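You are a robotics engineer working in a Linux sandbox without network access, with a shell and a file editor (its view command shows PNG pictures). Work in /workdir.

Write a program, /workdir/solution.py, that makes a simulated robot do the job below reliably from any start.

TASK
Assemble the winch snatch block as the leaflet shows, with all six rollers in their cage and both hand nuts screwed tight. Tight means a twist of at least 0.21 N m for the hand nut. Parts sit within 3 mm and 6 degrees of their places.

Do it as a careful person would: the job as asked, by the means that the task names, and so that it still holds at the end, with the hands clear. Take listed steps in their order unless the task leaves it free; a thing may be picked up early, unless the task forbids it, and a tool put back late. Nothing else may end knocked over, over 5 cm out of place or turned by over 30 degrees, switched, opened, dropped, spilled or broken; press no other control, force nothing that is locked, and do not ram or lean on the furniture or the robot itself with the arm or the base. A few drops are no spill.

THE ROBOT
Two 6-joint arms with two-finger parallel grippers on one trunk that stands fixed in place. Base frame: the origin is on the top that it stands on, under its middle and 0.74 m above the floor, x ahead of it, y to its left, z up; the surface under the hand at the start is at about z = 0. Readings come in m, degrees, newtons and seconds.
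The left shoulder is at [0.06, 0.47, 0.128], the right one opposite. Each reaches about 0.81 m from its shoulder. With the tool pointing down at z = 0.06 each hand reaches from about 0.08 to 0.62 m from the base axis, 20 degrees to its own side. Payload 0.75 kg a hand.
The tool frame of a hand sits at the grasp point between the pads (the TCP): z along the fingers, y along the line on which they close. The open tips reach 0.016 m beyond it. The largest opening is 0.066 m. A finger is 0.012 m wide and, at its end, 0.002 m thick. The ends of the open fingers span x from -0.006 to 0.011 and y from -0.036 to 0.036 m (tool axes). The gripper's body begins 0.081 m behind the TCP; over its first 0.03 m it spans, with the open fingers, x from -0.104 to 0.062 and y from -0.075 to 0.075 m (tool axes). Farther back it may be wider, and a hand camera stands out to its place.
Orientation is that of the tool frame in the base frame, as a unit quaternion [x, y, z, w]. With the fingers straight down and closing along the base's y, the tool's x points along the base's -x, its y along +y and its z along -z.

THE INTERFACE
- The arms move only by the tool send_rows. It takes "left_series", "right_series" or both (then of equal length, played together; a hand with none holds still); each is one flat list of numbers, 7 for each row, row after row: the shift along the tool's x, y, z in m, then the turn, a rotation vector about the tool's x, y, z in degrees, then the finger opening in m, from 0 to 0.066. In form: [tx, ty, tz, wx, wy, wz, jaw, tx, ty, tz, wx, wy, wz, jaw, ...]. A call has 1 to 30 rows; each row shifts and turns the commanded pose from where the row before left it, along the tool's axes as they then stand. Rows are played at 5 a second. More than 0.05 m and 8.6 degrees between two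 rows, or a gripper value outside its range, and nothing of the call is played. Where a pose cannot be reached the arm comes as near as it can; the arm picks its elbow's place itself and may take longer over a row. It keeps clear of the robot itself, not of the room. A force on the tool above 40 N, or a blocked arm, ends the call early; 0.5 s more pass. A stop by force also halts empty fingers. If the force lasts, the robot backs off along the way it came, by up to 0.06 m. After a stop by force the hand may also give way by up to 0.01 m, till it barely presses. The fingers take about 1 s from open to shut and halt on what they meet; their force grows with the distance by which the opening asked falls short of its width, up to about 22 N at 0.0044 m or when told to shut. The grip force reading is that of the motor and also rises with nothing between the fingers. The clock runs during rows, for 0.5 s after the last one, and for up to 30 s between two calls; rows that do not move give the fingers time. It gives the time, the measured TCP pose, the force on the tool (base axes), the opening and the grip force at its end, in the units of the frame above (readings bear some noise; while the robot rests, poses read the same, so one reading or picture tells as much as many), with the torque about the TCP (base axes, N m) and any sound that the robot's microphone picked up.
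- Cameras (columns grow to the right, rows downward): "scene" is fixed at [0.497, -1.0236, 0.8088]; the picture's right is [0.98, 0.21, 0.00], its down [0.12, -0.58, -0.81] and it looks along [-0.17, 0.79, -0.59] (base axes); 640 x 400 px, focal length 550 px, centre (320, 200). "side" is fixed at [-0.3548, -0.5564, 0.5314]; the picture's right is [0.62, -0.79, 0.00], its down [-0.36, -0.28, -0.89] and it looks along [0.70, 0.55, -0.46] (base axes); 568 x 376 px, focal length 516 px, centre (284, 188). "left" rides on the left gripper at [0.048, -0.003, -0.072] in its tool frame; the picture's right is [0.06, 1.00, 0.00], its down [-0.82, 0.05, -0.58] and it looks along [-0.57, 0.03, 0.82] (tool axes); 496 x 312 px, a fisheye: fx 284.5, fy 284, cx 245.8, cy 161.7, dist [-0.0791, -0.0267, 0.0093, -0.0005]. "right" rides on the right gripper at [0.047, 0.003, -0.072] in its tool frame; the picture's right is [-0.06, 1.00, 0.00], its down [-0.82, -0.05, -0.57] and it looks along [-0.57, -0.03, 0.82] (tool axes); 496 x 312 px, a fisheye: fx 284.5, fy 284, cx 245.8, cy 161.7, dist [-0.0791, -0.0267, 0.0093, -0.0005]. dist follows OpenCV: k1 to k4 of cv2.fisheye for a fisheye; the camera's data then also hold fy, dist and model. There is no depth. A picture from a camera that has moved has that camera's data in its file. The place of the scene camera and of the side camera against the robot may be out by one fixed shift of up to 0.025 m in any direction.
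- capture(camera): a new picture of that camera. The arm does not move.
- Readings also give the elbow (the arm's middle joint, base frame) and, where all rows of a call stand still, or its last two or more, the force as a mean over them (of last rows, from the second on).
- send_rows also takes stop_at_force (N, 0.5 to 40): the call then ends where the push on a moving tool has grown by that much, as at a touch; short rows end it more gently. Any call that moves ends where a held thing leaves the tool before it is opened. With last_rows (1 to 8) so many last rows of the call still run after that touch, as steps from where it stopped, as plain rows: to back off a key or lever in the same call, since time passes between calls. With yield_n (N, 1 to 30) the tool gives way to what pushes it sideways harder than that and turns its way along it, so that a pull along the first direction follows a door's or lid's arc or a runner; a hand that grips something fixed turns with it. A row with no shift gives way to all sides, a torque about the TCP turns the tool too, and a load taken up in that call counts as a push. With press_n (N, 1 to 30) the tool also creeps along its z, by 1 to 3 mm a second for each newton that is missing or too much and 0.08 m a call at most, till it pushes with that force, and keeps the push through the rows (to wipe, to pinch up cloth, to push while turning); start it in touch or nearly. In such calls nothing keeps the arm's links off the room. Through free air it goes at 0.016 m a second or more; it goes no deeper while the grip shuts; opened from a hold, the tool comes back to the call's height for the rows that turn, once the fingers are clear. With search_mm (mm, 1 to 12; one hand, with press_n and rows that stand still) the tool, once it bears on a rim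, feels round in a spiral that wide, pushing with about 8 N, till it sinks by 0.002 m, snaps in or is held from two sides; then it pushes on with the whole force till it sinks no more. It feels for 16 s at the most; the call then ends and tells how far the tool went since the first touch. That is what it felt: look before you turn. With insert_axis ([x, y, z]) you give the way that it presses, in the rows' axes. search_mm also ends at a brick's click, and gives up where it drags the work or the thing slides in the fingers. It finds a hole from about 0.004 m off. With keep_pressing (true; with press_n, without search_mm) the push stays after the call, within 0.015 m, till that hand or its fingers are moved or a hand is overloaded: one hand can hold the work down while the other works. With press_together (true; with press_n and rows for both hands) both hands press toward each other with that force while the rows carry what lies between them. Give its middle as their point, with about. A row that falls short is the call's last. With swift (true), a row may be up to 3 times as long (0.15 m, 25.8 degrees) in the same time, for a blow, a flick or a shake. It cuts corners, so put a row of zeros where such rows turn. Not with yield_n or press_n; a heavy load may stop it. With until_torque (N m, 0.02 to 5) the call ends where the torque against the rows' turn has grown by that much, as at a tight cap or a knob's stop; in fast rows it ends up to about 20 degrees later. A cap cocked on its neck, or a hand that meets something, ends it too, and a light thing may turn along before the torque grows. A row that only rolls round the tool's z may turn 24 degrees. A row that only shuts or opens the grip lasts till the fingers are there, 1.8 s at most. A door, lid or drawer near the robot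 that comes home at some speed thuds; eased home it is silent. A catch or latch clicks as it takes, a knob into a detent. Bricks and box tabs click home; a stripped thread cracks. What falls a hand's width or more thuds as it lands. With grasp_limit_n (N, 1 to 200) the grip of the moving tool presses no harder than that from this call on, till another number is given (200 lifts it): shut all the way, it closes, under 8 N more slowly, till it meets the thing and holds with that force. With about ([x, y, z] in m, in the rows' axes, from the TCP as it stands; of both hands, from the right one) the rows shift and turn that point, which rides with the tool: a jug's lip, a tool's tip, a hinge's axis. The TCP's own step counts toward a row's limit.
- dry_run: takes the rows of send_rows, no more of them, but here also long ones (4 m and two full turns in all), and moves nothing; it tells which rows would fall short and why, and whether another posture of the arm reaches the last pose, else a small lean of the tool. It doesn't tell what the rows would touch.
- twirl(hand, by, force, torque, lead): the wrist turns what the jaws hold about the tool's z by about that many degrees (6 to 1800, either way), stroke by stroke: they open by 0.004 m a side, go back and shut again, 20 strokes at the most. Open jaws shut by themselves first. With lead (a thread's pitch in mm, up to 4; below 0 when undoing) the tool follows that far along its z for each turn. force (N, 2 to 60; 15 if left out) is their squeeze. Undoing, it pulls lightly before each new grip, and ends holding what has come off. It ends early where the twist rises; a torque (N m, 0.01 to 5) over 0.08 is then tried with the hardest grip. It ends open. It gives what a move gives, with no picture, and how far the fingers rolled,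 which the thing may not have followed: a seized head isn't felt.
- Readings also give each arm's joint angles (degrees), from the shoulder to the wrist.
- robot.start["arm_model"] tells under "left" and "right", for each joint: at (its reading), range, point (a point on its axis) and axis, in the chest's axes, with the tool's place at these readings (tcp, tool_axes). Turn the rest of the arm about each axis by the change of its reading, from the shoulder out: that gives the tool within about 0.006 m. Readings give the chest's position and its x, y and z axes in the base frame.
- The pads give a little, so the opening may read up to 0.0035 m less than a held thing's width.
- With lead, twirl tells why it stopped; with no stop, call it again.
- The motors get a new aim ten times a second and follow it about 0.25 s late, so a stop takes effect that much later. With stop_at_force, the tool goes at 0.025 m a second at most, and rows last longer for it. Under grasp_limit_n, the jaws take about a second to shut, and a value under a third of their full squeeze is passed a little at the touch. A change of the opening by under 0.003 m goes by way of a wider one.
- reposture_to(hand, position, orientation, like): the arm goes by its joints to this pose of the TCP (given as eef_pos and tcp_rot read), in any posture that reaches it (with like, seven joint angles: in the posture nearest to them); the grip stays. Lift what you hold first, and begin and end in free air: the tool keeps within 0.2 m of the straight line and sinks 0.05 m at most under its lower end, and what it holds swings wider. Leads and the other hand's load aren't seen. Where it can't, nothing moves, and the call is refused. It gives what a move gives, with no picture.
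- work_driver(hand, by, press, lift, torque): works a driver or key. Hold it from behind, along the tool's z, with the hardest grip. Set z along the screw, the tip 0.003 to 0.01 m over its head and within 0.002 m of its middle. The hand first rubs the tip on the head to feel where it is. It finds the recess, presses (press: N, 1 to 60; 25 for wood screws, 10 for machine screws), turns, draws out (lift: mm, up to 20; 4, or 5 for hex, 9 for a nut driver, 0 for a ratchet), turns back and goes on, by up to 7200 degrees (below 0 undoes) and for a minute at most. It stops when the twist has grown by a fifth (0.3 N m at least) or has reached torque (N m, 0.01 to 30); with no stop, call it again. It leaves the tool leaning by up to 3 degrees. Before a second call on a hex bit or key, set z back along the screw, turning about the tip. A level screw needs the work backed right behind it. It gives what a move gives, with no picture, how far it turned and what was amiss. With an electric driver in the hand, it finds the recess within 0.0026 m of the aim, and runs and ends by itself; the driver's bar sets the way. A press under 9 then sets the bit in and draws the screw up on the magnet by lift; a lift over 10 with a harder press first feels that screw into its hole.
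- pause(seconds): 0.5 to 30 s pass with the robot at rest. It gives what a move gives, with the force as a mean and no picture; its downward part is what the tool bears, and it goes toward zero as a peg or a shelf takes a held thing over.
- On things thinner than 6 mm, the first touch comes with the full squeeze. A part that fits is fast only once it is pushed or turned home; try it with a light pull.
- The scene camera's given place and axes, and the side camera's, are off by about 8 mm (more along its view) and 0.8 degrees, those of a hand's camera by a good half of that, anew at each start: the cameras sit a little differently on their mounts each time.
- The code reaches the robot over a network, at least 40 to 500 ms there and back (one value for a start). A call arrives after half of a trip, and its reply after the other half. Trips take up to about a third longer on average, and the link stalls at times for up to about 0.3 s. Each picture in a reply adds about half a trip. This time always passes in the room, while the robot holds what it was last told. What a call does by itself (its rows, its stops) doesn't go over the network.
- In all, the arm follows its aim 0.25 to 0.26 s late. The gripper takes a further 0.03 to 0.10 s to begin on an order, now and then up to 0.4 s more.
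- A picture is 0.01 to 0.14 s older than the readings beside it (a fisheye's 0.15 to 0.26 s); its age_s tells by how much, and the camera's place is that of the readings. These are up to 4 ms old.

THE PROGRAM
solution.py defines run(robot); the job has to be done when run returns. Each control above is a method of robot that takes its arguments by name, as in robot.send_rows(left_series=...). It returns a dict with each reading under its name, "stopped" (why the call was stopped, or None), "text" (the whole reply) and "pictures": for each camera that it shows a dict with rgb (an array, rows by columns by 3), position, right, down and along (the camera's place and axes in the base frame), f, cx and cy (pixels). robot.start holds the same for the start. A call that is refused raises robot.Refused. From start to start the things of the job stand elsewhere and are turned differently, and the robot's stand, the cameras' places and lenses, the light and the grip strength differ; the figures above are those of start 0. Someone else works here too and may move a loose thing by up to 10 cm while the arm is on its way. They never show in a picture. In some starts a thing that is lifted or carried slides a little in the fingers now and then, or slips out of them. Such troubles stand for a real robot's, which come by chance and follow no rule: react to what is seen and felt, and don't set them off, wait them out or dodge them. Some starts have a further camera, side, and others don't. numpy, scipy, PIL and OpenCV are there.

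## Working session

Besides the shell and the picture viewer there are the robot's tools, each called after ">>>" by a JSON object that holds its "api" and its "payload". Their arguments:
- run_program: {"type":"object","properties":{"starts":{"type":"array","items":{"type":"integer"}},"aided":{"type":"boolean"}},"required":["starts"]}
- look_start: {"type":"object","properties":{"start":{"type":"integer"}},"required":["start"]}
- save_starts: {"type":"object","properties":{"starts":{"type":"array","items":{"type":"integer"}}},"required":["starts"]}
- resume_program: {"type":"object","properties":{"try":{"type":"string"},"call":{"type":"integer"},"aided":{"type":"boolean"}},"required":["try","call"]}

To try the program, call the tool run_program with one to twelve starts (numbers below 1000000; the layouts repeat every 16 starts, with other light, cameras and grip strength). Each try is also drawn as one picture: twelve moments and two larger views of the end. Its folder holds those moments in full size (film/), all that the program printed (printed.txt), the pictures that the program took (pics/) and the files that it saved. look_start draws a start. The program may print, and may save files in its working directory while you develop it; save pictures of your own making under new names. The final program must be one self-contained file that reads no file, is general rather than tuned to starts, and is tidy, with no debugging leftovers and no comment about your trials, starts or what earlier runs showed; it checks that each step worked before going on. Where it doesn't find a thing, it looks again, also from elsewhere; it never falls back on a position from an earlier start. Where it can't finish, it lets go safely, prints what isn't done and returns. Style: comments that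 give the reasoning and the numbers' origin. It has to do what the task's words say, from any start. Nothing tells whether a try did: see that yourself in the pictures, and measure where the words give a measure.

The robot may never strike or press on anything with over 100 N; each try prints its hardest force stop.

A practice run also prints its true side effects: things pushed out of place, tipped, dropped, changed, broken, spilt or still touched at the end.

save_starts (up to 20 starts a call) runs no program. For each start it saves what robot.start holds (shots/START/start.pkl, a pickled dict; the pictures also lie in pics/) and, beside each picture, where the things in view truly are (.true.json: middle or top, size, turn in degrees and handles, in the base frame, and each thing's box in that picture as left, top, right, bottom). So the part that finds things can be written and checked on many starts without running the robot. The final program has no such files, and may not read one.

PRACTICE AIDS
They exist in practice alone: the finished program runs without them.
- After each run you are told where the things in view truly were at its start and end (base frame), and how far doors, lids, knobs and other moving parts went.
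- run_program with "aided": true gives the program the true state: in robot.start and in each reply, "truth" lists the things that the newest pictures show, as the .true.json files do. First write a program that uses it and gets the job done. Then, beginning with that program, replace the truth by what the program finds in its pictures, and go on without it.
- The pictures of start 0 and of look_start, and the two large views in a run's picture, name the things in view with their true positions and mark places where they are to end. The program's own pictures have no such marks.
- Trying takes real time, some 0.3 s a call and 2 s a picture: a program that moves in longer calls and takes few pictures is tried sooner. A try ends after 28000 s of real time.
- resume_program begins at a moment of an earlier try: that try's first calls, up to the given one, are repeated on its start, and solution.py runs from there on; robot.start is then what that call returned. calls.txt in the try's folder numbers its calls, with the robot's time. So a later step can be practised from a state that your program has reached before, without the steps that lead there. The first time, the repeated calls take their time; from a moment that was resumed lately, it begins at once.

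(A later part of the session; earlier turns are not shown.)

```bash
cd /workdir; wc -l dev/src/*.py dev/h_*.py solution.py
```

```text
    22 dev/src/00_head.py
    70 dev/src/10_geom.py
   227 dev/src/15_shapes.py
   299 dev/src/20_arm.py
   129 dev/src/30_view.py
   219 dev/src/40_fit.py
    84 dev/src/45_search.py
    63 dev/src/50_plan.py
   140 dev/src/60_bench.py
   188 dev/src/70_handle.py
   376 dev/src/80_build.py
     7 dev/h_asm.py
    59 dev/h_base.py
    36 dev/h_ctl.py
    11 dev/h_ik.py
    51 dev/h_nut.py
    24 dev/h_pick.py
     1 dev/h_state.py
    25 dev/h_survey.py
  1907 solution.py
  3938 total
```

```bash
cd /workdir; cat dev/src/00_head.py dev/src/10_geom.py dev/src/15_shapes.py
```

```text
"""Assembles the winch snatch block in the order of its leaflet.

Lengths are in mm and angles in radians; metres and degrees appear only at the robot's
interface. A pose is a 4 x 4 matrix in the base frame. The "hand" frame has its origin
between the fingertips, z up along the fingers, y along their closing line and x towards
the side that the hand's camera looks at, so an upright hand is a plain turn about z.
"""
import copy
import functools
import itertools
import time
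from typing import NamedTuple

import cv2
import numpy as np
from scipy.spatial.transform import Rotation

DEG = np.pi / 180


class Setback(Exception):
    """A step did not work out; it may be tried again after a fresh look."""
# ------------------------------------------------------------------------------ poses

def rot_z(angle):
    c, s = np.cos(angle), np.sin(angle)
    return np.array([[c, -s, 0], [s, c, 0], [0, 0, 1]])


def rot_y(angle):
    c, s = np.cos(angle), np.sin(angle)
    return np.array([[c, 0, s], [0, 1, 0], [-s, 0, c]])


def rot(vector):
    return cv2.Rodrigues(np.array(vector, float))[0]


def rotvec(matrix):
    return Rotation.from_matrix(matrix).as_rotvec()


def pose(position=(0, 0, 0), axes=np.eye(3)):
    result = np.eye(4)
    result[:3, :3], result[:3, 3] = axes, position
    return result


def inverse(frame):
    return pose(-frame[:3, :3].T @ frame[:3, 3], frame[:3, :3].T)


def apply(frame, points):
    return np.asarray(points) @ frame[:3, :3].T + frame[:3, 3]


def raised(frame, height):
    return pose((0, 0, height)) @ frame


def nudged(frame, twist):
    """The pose shifted by twist[:3] and turned about its own origin by twist[3:]."""
    return pose(frame[:3, 3] + twist[:3], rot(twist[3:]) @ frame[:3, :3])


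def twist_between(old, new):
    return np.r_[new[:3, 3] - old[:3, 3], rotvec(new[:3, :3] @ old[:3, :3].T)]


def yaw_of(frame):
    return np.arctan2(frame[1, 0] - frame[0, 1], frame[0, 0] + frame[1, 1])


def tilt_of(frame):
    return np.arccos(np.clip(frame[2, 2], -1, 1))


def wrap(angle, period=2 * np.pi):
    return (angle + period / 2) % period - period / 2


def length(vectors):
    return np.linalg.norm(vectors, axis=-1)


def first(option):
    return option[0]


def apart(one, other):
    """Level distance between two poses."""
    return length(one[:2, 3] - other[:2, 3])
# ------------------------------------------------------------------------------ shapes
# All dimensions were triangulated from hand-camera pictures. Polished sides mirror the
# bench, so mostly the rims of top faces serve as edges. An edge point is a row of
# (position, tangent, reach): the outline of a rounded body lies "reach" off its centre line.

def arc(radius, z, centre=(0, 0), span=(0, 2 * np.pi), reach=0):
    count = max(3, int((span[1] - span[0]) * (1.6 + radius / 6)))
    a = span[0] + (np.arange(count) + 0.5) / count * (span[1] - span[0])
    return np.c_[centre[0] + radius * np.cos(a), centre[1] + radius * np.sin(a),
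                 np.full(count, z), -np.sin(a), np.cos(a), np.zeros(count), np.full(count, reach)]


def straight(start, end, count, reach=0):
    start, way = np.array(start, float), np.subtract(end, start)
    steps = (np.arange(count)[:, None] + 0.5) / count
    return np.c_[start + steps * way, np.tile([*way / length(way), reach], (count, 1))]


def polar(radius, angle, z=0):
    return np.array([radius * np.cos(angle), radius * np.sin(angle), z])


def turned(edges, angle):
    return np.c_[edges[:, :3] @ rot_z(angle).T, edges[:, 3:6] @ rot_z(angle).T, edges[:, 6]]


def seen_from_above(edges):
    normals = edges[:, [4, 3]] * (1, -1)
    return edges[:, :2] + edges[:, 6:] * normals, normals


def tube(inner, outer, bottom, top, centre=(0, 0)):
    """An upright hollow cylinder; bodies are unions of these."""
    return [centre[0], centre[1], inner or -np.inf, outer, bottom, top]


def flanks(radius, height):
    """The sides and the foot of an upright cylinder."""
    return [arc(radius, 0.5)[::2], *(straight((0, 0, 1), (0, 0, height - 1), height // 5, side * radius)
                                     for side in (-1, 1))]


def cheek_rim(span, z):
    """A cheek is the hull of a disc of 61 mm radius and one of 26 mm, "span" apart."""
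    a = np.arccos((61 - 26) / span)
    return [arc(61, z, span=(a, 2 * np.pi - a)), arc(26, z, (span, 0), (-a, a)),
            *(straight(polar(61, s, z), polar(26, s, z) + (span, 0, 0), 20) for s in (a, -a))]


def cheek_plate(span, top):
    return [tube(0, 61 - 35 * t, 0, top, (span * t, 0)) for t in (0, 0.4, 0.75, 1)]


def prong_top(angle):
    span = (angle - 12 * DEG, angle + 12 * DEG)
    return [arc(16.8, 20, span=span), arc(27.85, 20, span=span),
            *(straight(polar(17, a, 20), polar(27.5, a, 20), 4) for a in span)]


def lobed_rim():
    """A nut has eight lobes of 1 mm on a radius of 14.9 mm."""
    corners = [polar(14.9 + np.cos(8 * a), a, 18) for a in np.linspace(0, 2 * np.pi, 49) + np.pi / 48]
    return [straight(start, end, 1) for start, end in zip(corners, corners[1:])]


class Shape:
    """A kind of part. Its origin is on its main axis, at its underside."""

    def __init__(self, name, edges, tubes, period=0, levels=(0, 4), top_view=None):
        self.name, self.edges, self.tubes = name, np.vstack(edges), np.array(tubes, float)
        self.period = period * DEG   # the turn after which it looks the same; 0 if round
        self.levels = levels         # heights it may rest at: bench 0, tray 4, riser 12
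        self.upright = self
        self.height = self.tubes[:, 5].max()
        self.radius = (length(self.tubes[:, :2]) + self.tubes[:, 3]).max()
        # A search begins with the circles about the main axis, which no turn changes;
        # a shape that has none is tried at every 15 degrees.
        self.top_view = self.edges if top_view is None else np.vstack(top_view)
        spots, normals = seen_from_above(self.top_view)
        about_axis = abs((spots * normals[:, ::-1] * (1, -1)).sum(axis=1)) < 1e-6
        rings, points = np.unique(np.c_[length(spots), self.top_view[:, 2]][about_axis].round(2),
                                  axis=0, return_counts=True)
        circles = [turned(arc(*ring), a) for ring in rings[points > 6] for a in (0, 1, 2)]
        self.patterns = ([np.vstack(circles)] if circles else
                         [turned(self.top_view, a) for a in np.arange(0, self.period, 15 * DEG)])

    def distance(self, x, y, z):
        result = np.inf
        for cx, cy, inner, outer, bottom, top in self.tubes.tolist():
            r = np.hypot(x - cx, y - cy)
            result = np.minimum(result, np.maximum(np.maximum(r - outer, inner - r),
                                                   np.maximum(z - top, bottom - z)))
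        return result


STUDS = MAIN_STUD, STUD_2 = (0, 0), (95, 0)
KNOB = (47.5, 0)
PRONGS = np.arange(6) * 60 * DEG + 30 * DEG
LOWER_CHEEK = Shape(
    "lower cheek",
    [*cheek_rim(113, 8), arc(29.9, 12), arc(39.9, 12),
     *(arc(r, z, at) for at in STUDS for r, z in ((7.8, 40.8), (4, 63)))],
    [*cheek_plate(113, 8), tube(30, 40, 8, 12),
     *(tube(0, r, 8, top, at) for at in STUDS for r, top in ((7.8, 41), (5, 63))),
     *(tube(0, 2, 8, 21, (129, y)) for y in (-12.3, 12.3))], 360, (0,))
UPPER_CHEEK = Shape(
    "upper cheek", [*cheek_rim(95, 5.6), arc(8, 5.6), arc(8, 5.6, STUD_2), arc(8.4, 24, KNOB)],
    [*cheek_plate(95, 5.6), tube(0, 9, 5, 24, KNOB)], 360, (0, 4, 12))
WASHER = Shape("washer", [arc(28, 4), arc(8.2, 4)], [tube(8.2, 28, 0, 4)], 0, (0, 4, 12))
SHEAVE = Shape("sheave", [arc(54.5, 21), arc(29, 21)], [tube(29, 55, 0, 21)])
RACE = Shape("inner race", [arc(15.6, 22), arc(8.7, 22)], [tube(8.3, 16, 0, 22)])
CAGE = Shape(
    "cage", [arc(28.15, 2), arc(16.25, 2), *(e for a in PRONGS for e in prong_top(a))],
    [tube(16.3, 28.2, 0, 2), *(tube(0, 0.22 * r, 2, 20, polar(r, a))
                               for a in PRONGS for r in (20, 23.5))], 60)
ROLLER = Shape("roller", [arc(5.1, 19), *flanks(6, 19)], [tube(0, 6, 0, 19)], top_view=[arc(5.1, 19)])
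BUSH = Shape("bush", [arc(12.2, 30), arc(8.5, 30), *flanks(12.2, 30)], [tube(8.3, 12.2, 0, 30)],
             top_view=[arc(12.2, 30), arc(8.5, 30), arc(12.2, 0)])
EYE = Shape(
    "eye",
    [arc(22, 16), arc(13, 16), arc(21, 8, (66, 0), reach=-7),
     arc(21, 8, (66, 0), (-2.7, 2.7), 7),
     *(straight((23, 6 * side, 13), (38, 6 * side, 13), 4, -2 * side) for side in (-1, 1))],
    [tube(13, 22, 0, 16), tube(14, 28, 4, 12, (66, 0)),
     *(tube(0, 7.5, 1, 15, (x, 0)) for x in (25, 32, 39))], 360)
NUT = Shape("hand nut", [*lobed_rim(), arc(4.9, 18)], [tube(5, 16, 0, 18)], 45)


class Lying(Shape):
    """A round part that has fallen over. Its origin is on the floor under its middle."""

    def __init__(self, upright):
        inner, r, _, height = upright.tubes[0, 2:]
        half = height / 2
        self.tipped = pose((-half, 0, r), rot_y(90 * DEG))
        rims = np.vstack([arc(radius, height) for radius in (inner + 0.4, r - 0.5) if radius > 0])
        end = np.c_[apply(self.tipped, rims[:, :3]), rims[:, 3:6] @ rot_y(90 * DEG).T, rims[:, 6]]
        sides = [straight((1 - half, 0, r), (half - 1, 0, r), 10, side * r) for side in (-1, 1)]
        # From above it shows glints along its length, which stop at its ends.
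        glints = [straight((-half, y, 1.4 * r), (half, y, 1.4 * r), 6) for y in np.linspace(-r, r, 6)]
        crests = [straight((x, -r, 1.4 * r), (x, r, 1.4 * r), 12) for x in (-half, half)]
        super().__init__(upright.name, [end, turned(end, np.pi), *sides],
                         [tube(0, r, 0, 2 * r, (x, 0)) for x in (-half / 2, half / 2)],
                         180, top_view=glints + crests)
        self.upright = upright

    def distance(self, x, y, z):
        return self.upright.distance(self.tipped[2, 3] - z, y, x - self.tipped[0, 3])


LYING = {shape: Lying(shape) for shape in (RACE, ROLLER, BUSH, NUT)}


class Tray(Shape):
    """A tray of 280 by 240 mm, with a floor 4 mm thick and a rim 11 mm high."""

    def __init__(self):
        corners = [(138, 118, 11), (-138, 118, 11), (-138, -118, 11), (138, -118, 11)]
        super().__init__("tray", [straight(corners[i - 1], corners[i], 40) for i in range(4)],
                         [tube(0, 184, 0, 11)], 180, (0,))

    def distance(self, x, y, z):
        outside = np.maximum(abs(x) - 140, abs(y) - 120)
        return np.maximum(outside, np.minimum(z - 4, np.maximum(z - 11, -7 - outside)))


TRAY = Tray()
HOLDERS = [(-105, y, 0) for y in range(-90, 91, 36)]   # the roller tray's six empty sockets


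class Part:
    def __init__(self, shape, frame):
        self.shape, self.pose, self.levels = shape, frame, shape.levels
        self.support = 0.0    # the share of its visible edges that the last fit found
        self.evidence = 0.0   # the same, marked down where few pictures showed it

    @property
    def position(self):
        return self.pose[:3, 3]

    def covers(self, position, margin=0.0):
        """Whether a place lies within the part's outline, seen from above."""
        centres = apply(self.pose, self.shape.tubes[:, [0, 1, 4]])[:, :2]
        return (length(centres - position[:2]) < self.shape.tubes[:, 3] + margin).any()

    def distance(self, points):
        """About how far these points lie outside the body; below zero inside."""
        local = apply(inverse(self.pose), points).astype(np.float32)
        return self.shape.distance(local[..., 0], local[..., 1], local[..., 2])


# Cross-sections of a finger: height, from x, to x, and inner and outer side beyond the jaw.
FINGER = np.array([(2, -5, 5, 0, 1.8), (36, -13, 17.3, 3.3, 16.4), (51, -18, 22.6, 4.8, 26),
                   (64, -25, 27, 6, 30), (82, -25, 40, 8, 40)])


def finger_corners(opening, side):
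    return np.array([[(x, side * (opening / 2 + y), z) for x in (x0, x1) for y in (y0, y1)]
                     for z, x0, x1, y0, y1 in FINGER])


def finger_edges(opening):
    """The fingers' outline as their own camera sees it."""
    lines = [((-3.3, -0.09, 2.17), (3.3, -0.09, 2.08), 8),
             ((5.55, 0.07, 3.68), (22.6, 4.81, 51.0), 29),
             ((-5.41, 2.7, 4.45), (-11.75, 16.4, 36.0), 28)]
    return np.vstack([straight(*(np.add(line[:2], (0, opening / 2, 0)) * (1, side, 1)), line[2])
                      for line in lines for side in (-1, 1)])


# The part of the bench that the arms can reach: its corner and its size.
BENCH = np.array([(10, -500), (704, 1024)])


def furniture_distance(points):
    """Distance from the fixed things: the leaflet's board, the trunk's pole, the arms' feet."""
    x, y, z = np.moveaxis(points, -1, 0)
    board = np.maximum((528 - x) * np.sin(62 * DEG) + z * np.cos(62 * DEG), abs(y - 82) - 213)
    off_foot = np.hypot(x - 60, abs(y) - 470)
    feet = np.minimum(np.maximum(off_foot - 110, z - 20), np.maximum(off_foot - 75, z - 180))
    return np.minimum(np.minimum(board, np.hypot(x, y) - 55) - 8, feet)


def open_bench(area, scale=1):
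    """A map of the places in an area (corner, size) that no furniture stands on."""
    x, y = np.meshgrid(*(corner + np.arange(0, size, scale) for corner, size in np.transpose(area)))
    return furniture_distance(np.dstack([x, y, 0 * x])) > -8
```

```bash
cd /workdir; cat dev/src/20_arm.py dev/src/30_view.py
```

```text
# ------------------------------------------------------------------------------- arms

# The hand frame in the tool frame; the fingertips' middle was triangulated from pictures.
HAND = pose((3.45, 0, 16), np.diag([-1.0, 1.0, -1.0]))
OPEN = 66.0
# How far each joint trails its command, either way, before friction lets it move. These are
# three quarters of what was measured, as too much would make a joint jump when it reverses.
SLACK = np.array([0.12, 0.4, 0.3, 0.1, 0.1, 0.1]) * DEG
# A joint counts as reversed in full once it has to go back by twice this.
REVERSAL = np.array([0.03, 0.07, 0.06, 0.05, 0.05, 0.05]) * DEG

# What parts an arm's readings from the truth, with the spread that each term may have.
# These terms account for the camera's true pose to about 0.3 mm and 0.1 degrees.
OFFSET, FLEX, SHIFT, LEAN, MOUNT = (slice(0, 6), slice(6, 10), slice(10, 13),
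                                    slice(13, 15), slice(15, 18))
ERROR_SPREAD = np.r_[np.array([1.2, 0.5, 0.5, 3.5, 3.5, 1.5]) * DEG,  # joint zeros
                     np.array([0.1, 0.15, 0.3, 0.3]) * DEG,           # bending per N m
                     4, 4, 5, 0.5 * DEG, 0.5 * DEG,                   # the arm's foot
                     np.full(3, 0.35 * DEG)]                          # camera on its mount


class Linkage:
    """One arm's six joints: waist, shoulder, elbow, forearm roll, wrist pitch and roll."""

    def __init__(self, start, side):
        model = start["arm_model"][side]
        points = np.array(model["point"]) * 1000
        self.shoulder = points[1] + np.array(start["chest position"]) * 1000
        upper = points[3] - points[1]
        self.links = length([upper, points[5] - points[3],
                             np.array(model["tcp"]) * 1000 - points[5]])
        # The upper arm is cranked: the elbow lies ahead of where the shoulder's angle points.
        ahead = np.cross(model["axis"][1], (0, 0, 1))
        self.crank = np.arctan2(upper @ ahead, upper[2]) - model["at"][1] * DEG
        self.limits = np.delete(model["range"], 2, axis=0) * DEG
        self.errors = np.zeros(len(ERROR_SPREAD))
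        self.mid_bench = self.joints(pose((300, self.shoulder[1] / 3, 60)))

    def chain(self, q):
        """The hand's pose, and each joint's axis and a point on it."""
        waist = rot_z(q[0])
        elbow = self.shoulder + self.links[0] * waist @ rot_y(q[1] + self.crank)[:, 2]
        forearm = waist @ rot_y(q[1] + q[2]) @ rot_z(q[3])
        wrist = elbow + self.links[1] * forearm[:, 2]
        tool = forearm @ rot_y(q[4]) @ rot_z(q[5])
        axes = [waist[:, 2], waist[:, 1], waist[:, 1], forearm[:, 2], forearm[:, 1], tool[:, 2]]
        points = [self.shoulder, self.shoulder, elbow, wrist, wrist, wrist]
        return (pose(wrist + self.links[2] * tool[:, 2], tool) @ HAND,
                np.array(axes), np.array(points))

    def jacobian(self, q):
        hand, axes, points = self.chain(q)
        return np.vstack([np.cross(axes, hand[:3, 3] - points).T, axes.T])

    def joints(self, hand):
        """Inverse of chain(); a pose out of reach gives a stretched elbow."""
        tool = hand @ inverse(HAND)
        wrist = tool[:3, 3] - self.links[2] * tool[:3, 2] - self.shoulder
        a, b = self.links[:2]
        bend = np.arccos(np.clip((wrist @ wrist - a * a - b * b) / (2 * a * b), -1, 1))
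        waist = np.arctan2(wrist[1], wrist[0])
        upper = (np.arctan2(length(wrist[:2]), wrist[2])
                 - np.arctan2(b * np.sin(bend), a + b * np.cos(bend)))
        rest = (rot_z(waist) @ rot_y(upper + bend)).T @ tool[:3, :3]
        return np.array([waist, upper - self.crank, bend + self.crank,
                         np.arctan2(rest[1, 2], rest[0, 2]), tilt_of(rest),
                         np.arctan2(rest[2, 1], -rest[2, 0])])

    def _weight_torques(self, q):
        """The torques in N m on the four middle joints, at about 8 N a link."""
        hand, axes, points = self.chain(q)
        middles = [(points[1] + points[2]) / 2, (points[2] + points[3]) / 2,
                   apply(hand, (0, 0, 125))]
        levers = np.array([sum(m - points[j] for m in middles[min(j, 3) - 1:])
                           for j in range(1, 5)])
        return 0.008 * (axes[1:5, 1] * levers[:, 0] - axes[1:5, 0] * levers[:, 1])

    def lag(self, q, sense):
        """How far the joints trail their command when they are driven in this sense.

        The shoulder also sags, and rubs harder, with its load; a fit over the whole reach.
        """
        load = self._weight_torques(q)[0]
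        return SLACK * sense + np.eye(6)[1] * (1.0 - (0.235 - 0.075 * sense[1]) * load) * DEG

    def _misreading(self, q, errors):
        """True minus read joint angles: a false zero, and bending under the arm's weight."""
        return errors[OFFSET] + np.r_[0, errors[FLEX] * self._weight_torques(q), 0]

    def _footing(self, errors):
        """Misplacement of the whole arm, such that SHIFT is the hand's error at mid-bench."""
        q = self.mid_bench
        bent = self.chain(q + self._misreading(q, errors))[0][:3, 3]
        lean = rot(np.r_[errors[LEAN], 0])
        return pose(self.chain(q)[0][:3, 3] + errors[SHIFT] - lean @ bent, lean)

    def true_pose(self, q, errors=None):
        errors = self.errors if errors is None else errors
        return self._footing(errors) @ self.chain(q + self._misreading(q, errors))[0]

    def readings_at(self, hand):
        """The joint readings at which the hand truly has this pose."""
        q = self.joints(inverse(self._footing(self.errors)) @ hand)
        return q - self._misreading(q - self.errors[OFFSET], self.errors)

    def reaches(self, hand, least_bend=20 * DEG):
        """A nearly straight elbow counts as out of reach: friction rules the arm there."""
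        q = self.readings_at(hand)
        spare = np.minimum(q - self.limits[:, 0], self.limits[:, 1] - q)
        return q[2] - self.crank > least_bend and q[4] > 12 * DEG and spare.min() > 5 * DEG


class Arm:
    """Moves one hand to true poses, making up for the friction in its joints."""

    def __init__(self, robot, side):
        self.robot, self.side = robot, side
        self.linkage = Linkage(robot.start, side)
        self._take(robot.start)
        self.mount = inverse(self.read) @ camera_pose(robot.start["pictures"][side])
        self.aim = self.read        # the commanded pose, in the terms of the readings
        self.plan = self.hand       # the true pose that this command is meant to give
        self.lead = np.zeros(2)     # how far aside of a goal the plan has to lie to hit it
        self.sense = np.zeros(6)    # the way each joint was last driven, -1 to 1
        self.jaw = OPEN             # the commanded opening
        self.load = None            # the part in the fingers
        self.held = np.eye(4)       # its pose in the hand frame

    def _take(self, reply):
        self.reply = reply
        self.read = pose(np.array(reply[self.side + "_eef_pos"]) * 1000,
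                         Rotation.from_quat(reply[self.side + "_tcp_rot"]).as_matrix()) @ HAND
        self.q = self.linkage.joints(self.read)
        self.opening = reply[self.side + "_opening"] * 1000

    @property
    def hand(self):
        return self.linkage.true_pose(self.q)

    @property
    def tip(self):
        """The point, in the hand frame, that has to land exactly."""
        return self.held[:3, 3] if self.load else np.zeros(3)

    @property
    def push(self):
        """The upward force on the hand in N, the joints' friction included."""
        return self.reply[self.side + "_wrist_force"][2]

    @property
    def twist(self):
        """The torque in N m that resists a clockwise turn, the wrist's friction included."""
        return self.reply[self.side + "_torque"][2]

    def grips(self, width):
        """Whether the fingers are shut on something this wide; their pads give by up to 3.5 mm."""
        return self.jaw == 0 and width - 4 < self.opening < width + 2

    def bearing(self, position):
        offset = np.asarray(position)[:2] - self.linkage.shoulder[:2]
        return np.arctan2(offset[1], offset[0])

    def look(self):
        time.sleep(0.2)   # a picture is about that old, and must not show the arm still moving
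        return View(self, self.robot.capture(camera=self.side)["pictures"][self.side])

    def _rows(self, aims):
        """Rows that lead the command through these poses, within the row limits."""
        rows = []
        tools = [aim @ inverse(HAND) for aim in [self.aim, *aims]]
        for old, new in zip(tools, tools[1:]):
            twist = twist_between(old, new)
            count = 1 + int(max(length(twist[:3]) / 49, length(twist[3:]) / (8.5 * DEG)))
            for i in range(count):
                axes = nudged(old, twist * i / count)[:3, :3]
                rows.append([*(twist[:3] @ axes / count / 1000),
                             *(twist[3:] @ axes / count / DEG), self.jaw / 1000])
        return rows

    def _series(self, rows):
        return {self.side + "_series": [float(value) for row in rows for value in row]}

    def _play(self, rows, **options):
        for i in range(0, len(rows), 30):
            try:
                self._take(self.robot.send_rows(**self._series(rows[i:i + 30]), **options))
            except self.robot.Refused as refusal:
                raise Setback(f"the {self.side} arm refused a move: {refusal}") from refusal
            if self.reply["stopped"] or "out of reach" in self.reply["text"]:
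                # After a stop the robot takes the measured pose for its command.
                self.aim, self.plan = self.read, self.hand
                raise Setback(f"the {self.side} arm stopped: "
                              f"{self.reply['stopped'] or 'pose out of reach'}")

    def _send(self, aims):
        self._play(self._rows(aims))
        self.aim = aims[-1]

    def follow(self, path, rest=0):
        """Leads the hand through these poses, a row each.

        Where a joint reverses, its command jumps across the slack. Otherwise the wrist would
        start before the shoulder, and swing the fingers some 6 mm aside.
        """
        aims, goals = [], [self.linkage.readings_at(hand) for hand in (self.plan, *path)]
        for old, new in zip(goals, goals[1:]):
            self.sense = np.clip(self.sense + (new - old) / REVERSAL, -1, 1)
            aims.append(self.linkage.chain(new + self.linkage.lag(new, self.sense))[0])
        self.plan = path[-1]
        self._send(aims + aims[-1:] * rest)

    def admits(self, path):
        """Whether the robot finds that this path keeps the arm clear of its own body."""
        hands = path[::-max(4, len(path) // 15)][::-1]
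        aims = [self.aim] + [self.linkage.chain(self.linkage.readings_at(hand))[0] for hand in hands]
        moves = [HAND @ inverse(old) @ new @ inverse(HAND) for old, new in zip(aims, aims[1:])]
        rows = [[*move[:3, 3] / 1000, *rotvec(move[:3, :3]) / DEG, self.jaw / 1000] for move in moves]
        try:
            return "robot's body" not in self.robot.dry_run(**self._series(rows))["text"]
        except self.robot.Refused:   # too long a way for a dry run; the move itself will tell
            return True

    def roll(self, angle, **options):
        """Turns the wrist alone, anticlockwise as seen from above."""
        count = 1 + int(abs(angle) / (23.5 * DEG))
        self._play([[0, 0, 0, 0, 0, -angle / count / DEG, self.jaw / 1000]] * count, **options)
        turn = inverse(HAND) @ pose(axes=rot_z(-angle)) @ HAND
        self.aim, self.plan = self.aim @ turn, self.plan @ turn

    def polar(self, hand):
        """A pose as the arm has it: radius, bearing, height, roll and a lean vector."""
        bearing = self.bearing(hand[:3, 3])
        return np.r_[length(hand[:2, 3] - self.linkage.shoulder[:2]), bearing, hand[2, 3],
                     wrap(yaw_of(hand) - bearing), rotvec(rot_z(-yaw_of(hand)) @ hand[:3, :3])]

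    def from_polar(self, radius, bearing, z, roll, *lean):
        return pose(self.linkage.shoulder * (1, 1, 0) + polar(radius, bearing, z),
                    rot_z(bearing + roll) @ rot(lean or (0, 0, 0)))

    def within_reach(self, hand):
        """The pose, leant and shifted along the arm just as far as it needs to get there."""
        radial = polar(1, self.bearing(hand[:3, 3]))
        side = 1 if self.polar(hand)[0] > 200 else -1
        for _ in range(30):
            if self.linkage.reaches(hand):
                return hand
            hand = nudged(hand, side * np.r_[-2 * radial, np.cross(radial, (0, 0, 2 * DEG))])
        raise Setback(f"the {self.side} arm cannot reach a place")

    def way(self, stations, pace):
        """Poses from here through the stations, at so many mm a row.

        The way curves round the arm's foot, and the hand turns as its wrist allows.
        """
        path, stations = [], [self.plan, *stations]
        for start, end in zip(stations, stations[1:]):
            old, new = self.polar(start), self.polar(end)
            change = new - old
            turn = np.hypot(change[1] + change[3], length(change[4:]))
            count = 1 + int(max(length(end[:3, 3] - start[:3, 3]) / pace, turn / (7.5 * DEG)))
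            path += [self.from_polar(*at) for at in np.linspace(old, new, count + 1)[1:]]
        return [self.within_reach(hand) for hand in path]

    def miss(self, goal):
        return apply(goal, self.tip) - apply(self.hand, self.tip)

    def lower(self, goal, pace=4.0, free=0.0, steering=0.5):
        """Sinks to the goal, or until something holds it up; gives the height that is left.

        Each step takes up a share of the sideways miss. Within "free" mm from the start nothing
        is in the way, so the steps are long there. A touch shows in two ways at once: the hand
        falls behind its command, and the force grows, by about 1 N for each mm of that.
        """
        gap, behind, pushes = -self.miss(goal)[2], 0.0, [4.0]
        wary = max(gap - free, 0)
        while gap > 0.6 and behind < 16 and self.push < np.median(pushes) + (12 if behind < 2 else 5):
            step = max(np.clip(gap, 1, pace), 0.65 * (gap - wary))
            end = pose((*self.lead, self.plan[2, 3] - goal[2, 3] - step)) @ goal
            self.follow(self.way([end], max(2.1, step / 4)))
            miss = self.miss(goal)
            self.lead = np.clip(self.lead + steering * miss[:2], -6, 6)
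            gap, behind = -miss[2], max(0.0, behind + min(step, pace) - 1.5 * (gap + miss[2]))
            pushes += [] if behind else [self.push]
            note("lower", None, [], miss @ rot_z(self.q[0]), self.push)
        return gap

    def approach(self, goal):
        if self.lower(raised(goal, 0.6), free=np.inf) > 5:
            raise Setback(f"something is in the {self.side} hand's way")

    def rise(self, height):
        """Goes straight up, gently at first while the joints reverse."""
        height += self.hand[2, 3] - self.plan[2, 3]
        self.follow(self.way([raised(self.plan, z) for z in (2, 5, 10) if z < height]
                             + [raised(self.plan, height)], 12))

    def fingers(self, opening):
        self.jaw = float(np.clip(opening, 0, OPEN))
        self._send([self.aim] * 2)
# ---------------------------------------------------------------------------- pictures

# Brightness and two colour differences; the latter weigh more, since shadows spare them.
OPPONENT = np.array([[0.58, 0.58, 0.58], [1.2, -1.2, 0], [0.6, 0.6, -1.2]], np.float32)
LEVELS = 32   # colours are kept as 16-bit integers with this many steps a grey level


def camera_pose(picture):
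    axes = np.array([picture["right"], picture["down"], picture["along"]]).T
    return pose(np.array(picture["position"]) * 1000, Rotation.from_matrix(axes).as_matrix())


def sample(image, pixels):
    """The image at a two-dimensional array of pixel positions; zero outside it."""
    return cv2.remap(image, np.ascontiguousarray(pixels, np.float32), None, cv2.INTER_LINEAR)


class View:
    """One picture of a hand's fisheye camera, with the arm's readings at that moment."""

    def __init__(self, arm, picture):
        self.arm, self.q, self.opening = arm, arm.q, arm.opening
        self.focal = np.array([picture["f"], picture["fy"]])
        self.centre = np.array([picture["cx"], picture["cy"]])
        self.distortion = [*picture["dist"][::-1], 1]
        # A root curve evens out the contrast between shade and glare.
        tones = 24 * np.sqrt(np.asarray(picture["rgb"], np.float32) + 15)
        colours = cv2.GaussianBlur(tones @ OPPONENT.T, (0, 0), 0.8)
        self.colours = (colours * LEVELS).astype(np.int16)
        self.grain = np.median(length(np.diff(colours[:150], axis=1)))
        self.place()

    def camera_with(self, errors):
        hand = self.arm.linkage.true_pose(self.q, errors)
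        return hand @ pose(axes=rot(errors[MOUNT])) @ self.arm.mount

    def place(self):
        """Works out where the camera stood, and which pixels the fingers leave clear."""
        self.hand = self.arm.linkage.true_pose(self.q)
        self.camera = self.camera_with(self.arm.linkage.errors)
        clear = np.zeros(self.colours.shape[:2], np.uint8)
        cv2.circle(clear, tuple(self.centre.astype(int).tolist()), 272, 1, -1)   # the lens's rim
        for side in (-1, 1):
            corners = finger_corners(self.opening, side)
            for lower, upper in zip(corners, corners[1:]):
                pixels = self.project(apply(self.hand, np.linspace(lower, upper, 5)))
                cv2.fillConvexPoly(clear, cv2.convexHull(np.int32(pixels.reshape(-1, 2))), 0)
        self.clear = cv2.erode(clear, np.ones((7, 7), np.uint8), borderValue=0)

    def project(self, points, camera=None):
        camera = self.camera if camera is None else camera
        local = (points - camera[:3, 3]) @ camera[:3, :3]
        off_axis = np.hypot(local[..., 0], local[..., 1]) + 1e-9
        angle = np.minimum(np.arctan2(off_axis, local[..., 2]), 1.35)
        scale = angle * np.polyval(self.distortion, angle * angle) / off_axis
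        return self.centre + self.focal * local[..., :2] * scale[..., None]

    def faces(self, position, radius):
        """Whether a thing of this size is at least partly in the picture, and not too aslant."""
        sight = position - self.camera[:3, 3]
        beyond = abs(self.project(position) - self.centre) - self.centre
        return (beyond < self.focal * radius / length(sight)).all() and -sight[2] > 0.6 * length(sight)

    def outline(self, edges, frame):
        """Where edge points of a body lie: in space, in the picture, and the normals there."""
        points, tangents = apply(frame, edges[:, :3]), edges[:, 3:6] @ frame[:3, :3].T
        aside = np.cross(points - self.camera[:3, 3], tangents)
        points = points + aside * (edges[:, 6] / length(aside))[:, None]
        pixels = self.project(points)
        normals = (self.project(points + 0.1 * tangents) - pixels)[:, ::-1] * (1, -1)
        return points, pixels, normals / (length(normals)[:, None] + 1e-9)

    def visible_outline(self, part, others=()):
        """The same for those edge points that neither fingers nor parts hide."""
        points, pixels, normals = self.outline(part.shape.edges, part.pose)
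        seen = np.flatnonzero(sample(self.clear, pixels[None])[0])
        sights = self.camera[:3, 3] - points[seen]
        steps = np.r_[1:10:1.5, 10:90:3][:, None, None]
        on_the_way = points[seen] + steps * sights / length(sights)[:, None]
        free = np.ones(len(seen), bool)
        for body in {part, *others}:
            if len(seen) and apart(body.pose, part.pose) < body.shape.radius + part.shape.radius + 30:
                free &= (body.distance(on_the_way) > np.where(steps[..., 0] < 9, -0.7, 0)).all(axis=0)
        return points[seen[free]], pixels[seen[free]], normals[seen[free]]

    def find_edges(self, pixels, normals, reach):
        """Seeks an edge along each normal; gives its offset in pixels and its clarity, 0 to 1."""
        offsets = np.arange(-reach - 1, reach + 1.1, 0.5)
        line = pixels[:, None] + offsets[:, None] * normals[:, None]
        tangents = (normals[:, ::-1] * (1, -1))[:, None]
        left, middle, right = (sample(self.colours, line + 1.2 * s * tangents) / LEVELS
                               for s in (-1, 0, 1))
        profile = (left + middle + right) / 3
        slope = length(profile[:, 2:] - profile[:, :-2])
        askew = length(right - left)[:, 2:-2] / 2.4
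        before, at, after, offsets = slope[:, :-2], slope[:, 1:-1], slope[:, 2:], offsets[2:-2]
        peaks = np.where((at >= before) & (at > after) & (at > 1.7 * askew), at, 0)
        best = np.arange(len(at)), (peaks * np.exp(-(offsets / reach) ** 2)).argmax(axis=1)
        vertex = (after - before)[best] / (4 * (2 * at - before - after)[best] + 1e-6)
        clarity = peaks[best] ** 4 / (peaks[best] ** 4 + (2.5 * self.grain) ** 4)
        return offsets[best[1]] + np.clip(vertex, -0.25, 0.25), clarity

    def novelty(self, part):
        """How far the colours within a part's outline lie from all those round about it."""
        pixels = self.outline(part.shape.edges, part.pose)[1]
        middle, radius = cv2.minEnclosingCircle(np.float32(pixels))
        ring = np.vstack([turned(arc(radius * scale + 2, 0), a)[:, :2]
                          for scale in (1.1, 1.4) for a in (0, 1)])
        inside = sample(self.colours, middle + np.multiply.outer((0.3, 0.7), pixels - middle))
        outside = sample(self.colours, [middle + ring]) / LEVELS
        return length(inside.reshape(-1, 1, 3) / LEVELS - outside).min(axis=1).mean()

    def plan(self, area, z, scale=1):
        """The picture laid onto an area (corner, size) at height z, at so many mm a pixel.

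        Gives the window of the area that it covers, the colours there and which are valid.
        """
        xs, ys = (corner + scale * (np.arange(size // (4 * scale)) * 4 + 1.5)
                  for corner, size in np.transpose(area))
        grid = np.stack([*np.meshgrid(xs, ys), np.full((len(ys), len(xs)), z)], axis=-1)
        # Beyond 50 degrees from the vertical a picture is too coarse to be of use.
        steep = length(grid - self.camera[:3, 3]) < (self.camera[2, 3] - z) / np.cos(50 * DEG)
        pixels = self.project(grid).astype(np.float32)
        x, y, w, h = np.maximum(cv2.boundingRect(sample(self.clear, pixels) * steep), (0, 0, 1, 1))
        pixels, steep = (cv2.resize(coarse[y:y + h, x:x + w], None, fx=4, fy=4)
                         for coarse in (pixels, steep.astype(np.uint8)))
        return (np.s_[4 * y:4 * (y + h), 4 * x:4 * (x + w)],
                sample(self.colours, pixels).astype(np.float32) / LEVELS,
                sample(self.clear, pixels) * steep)
```

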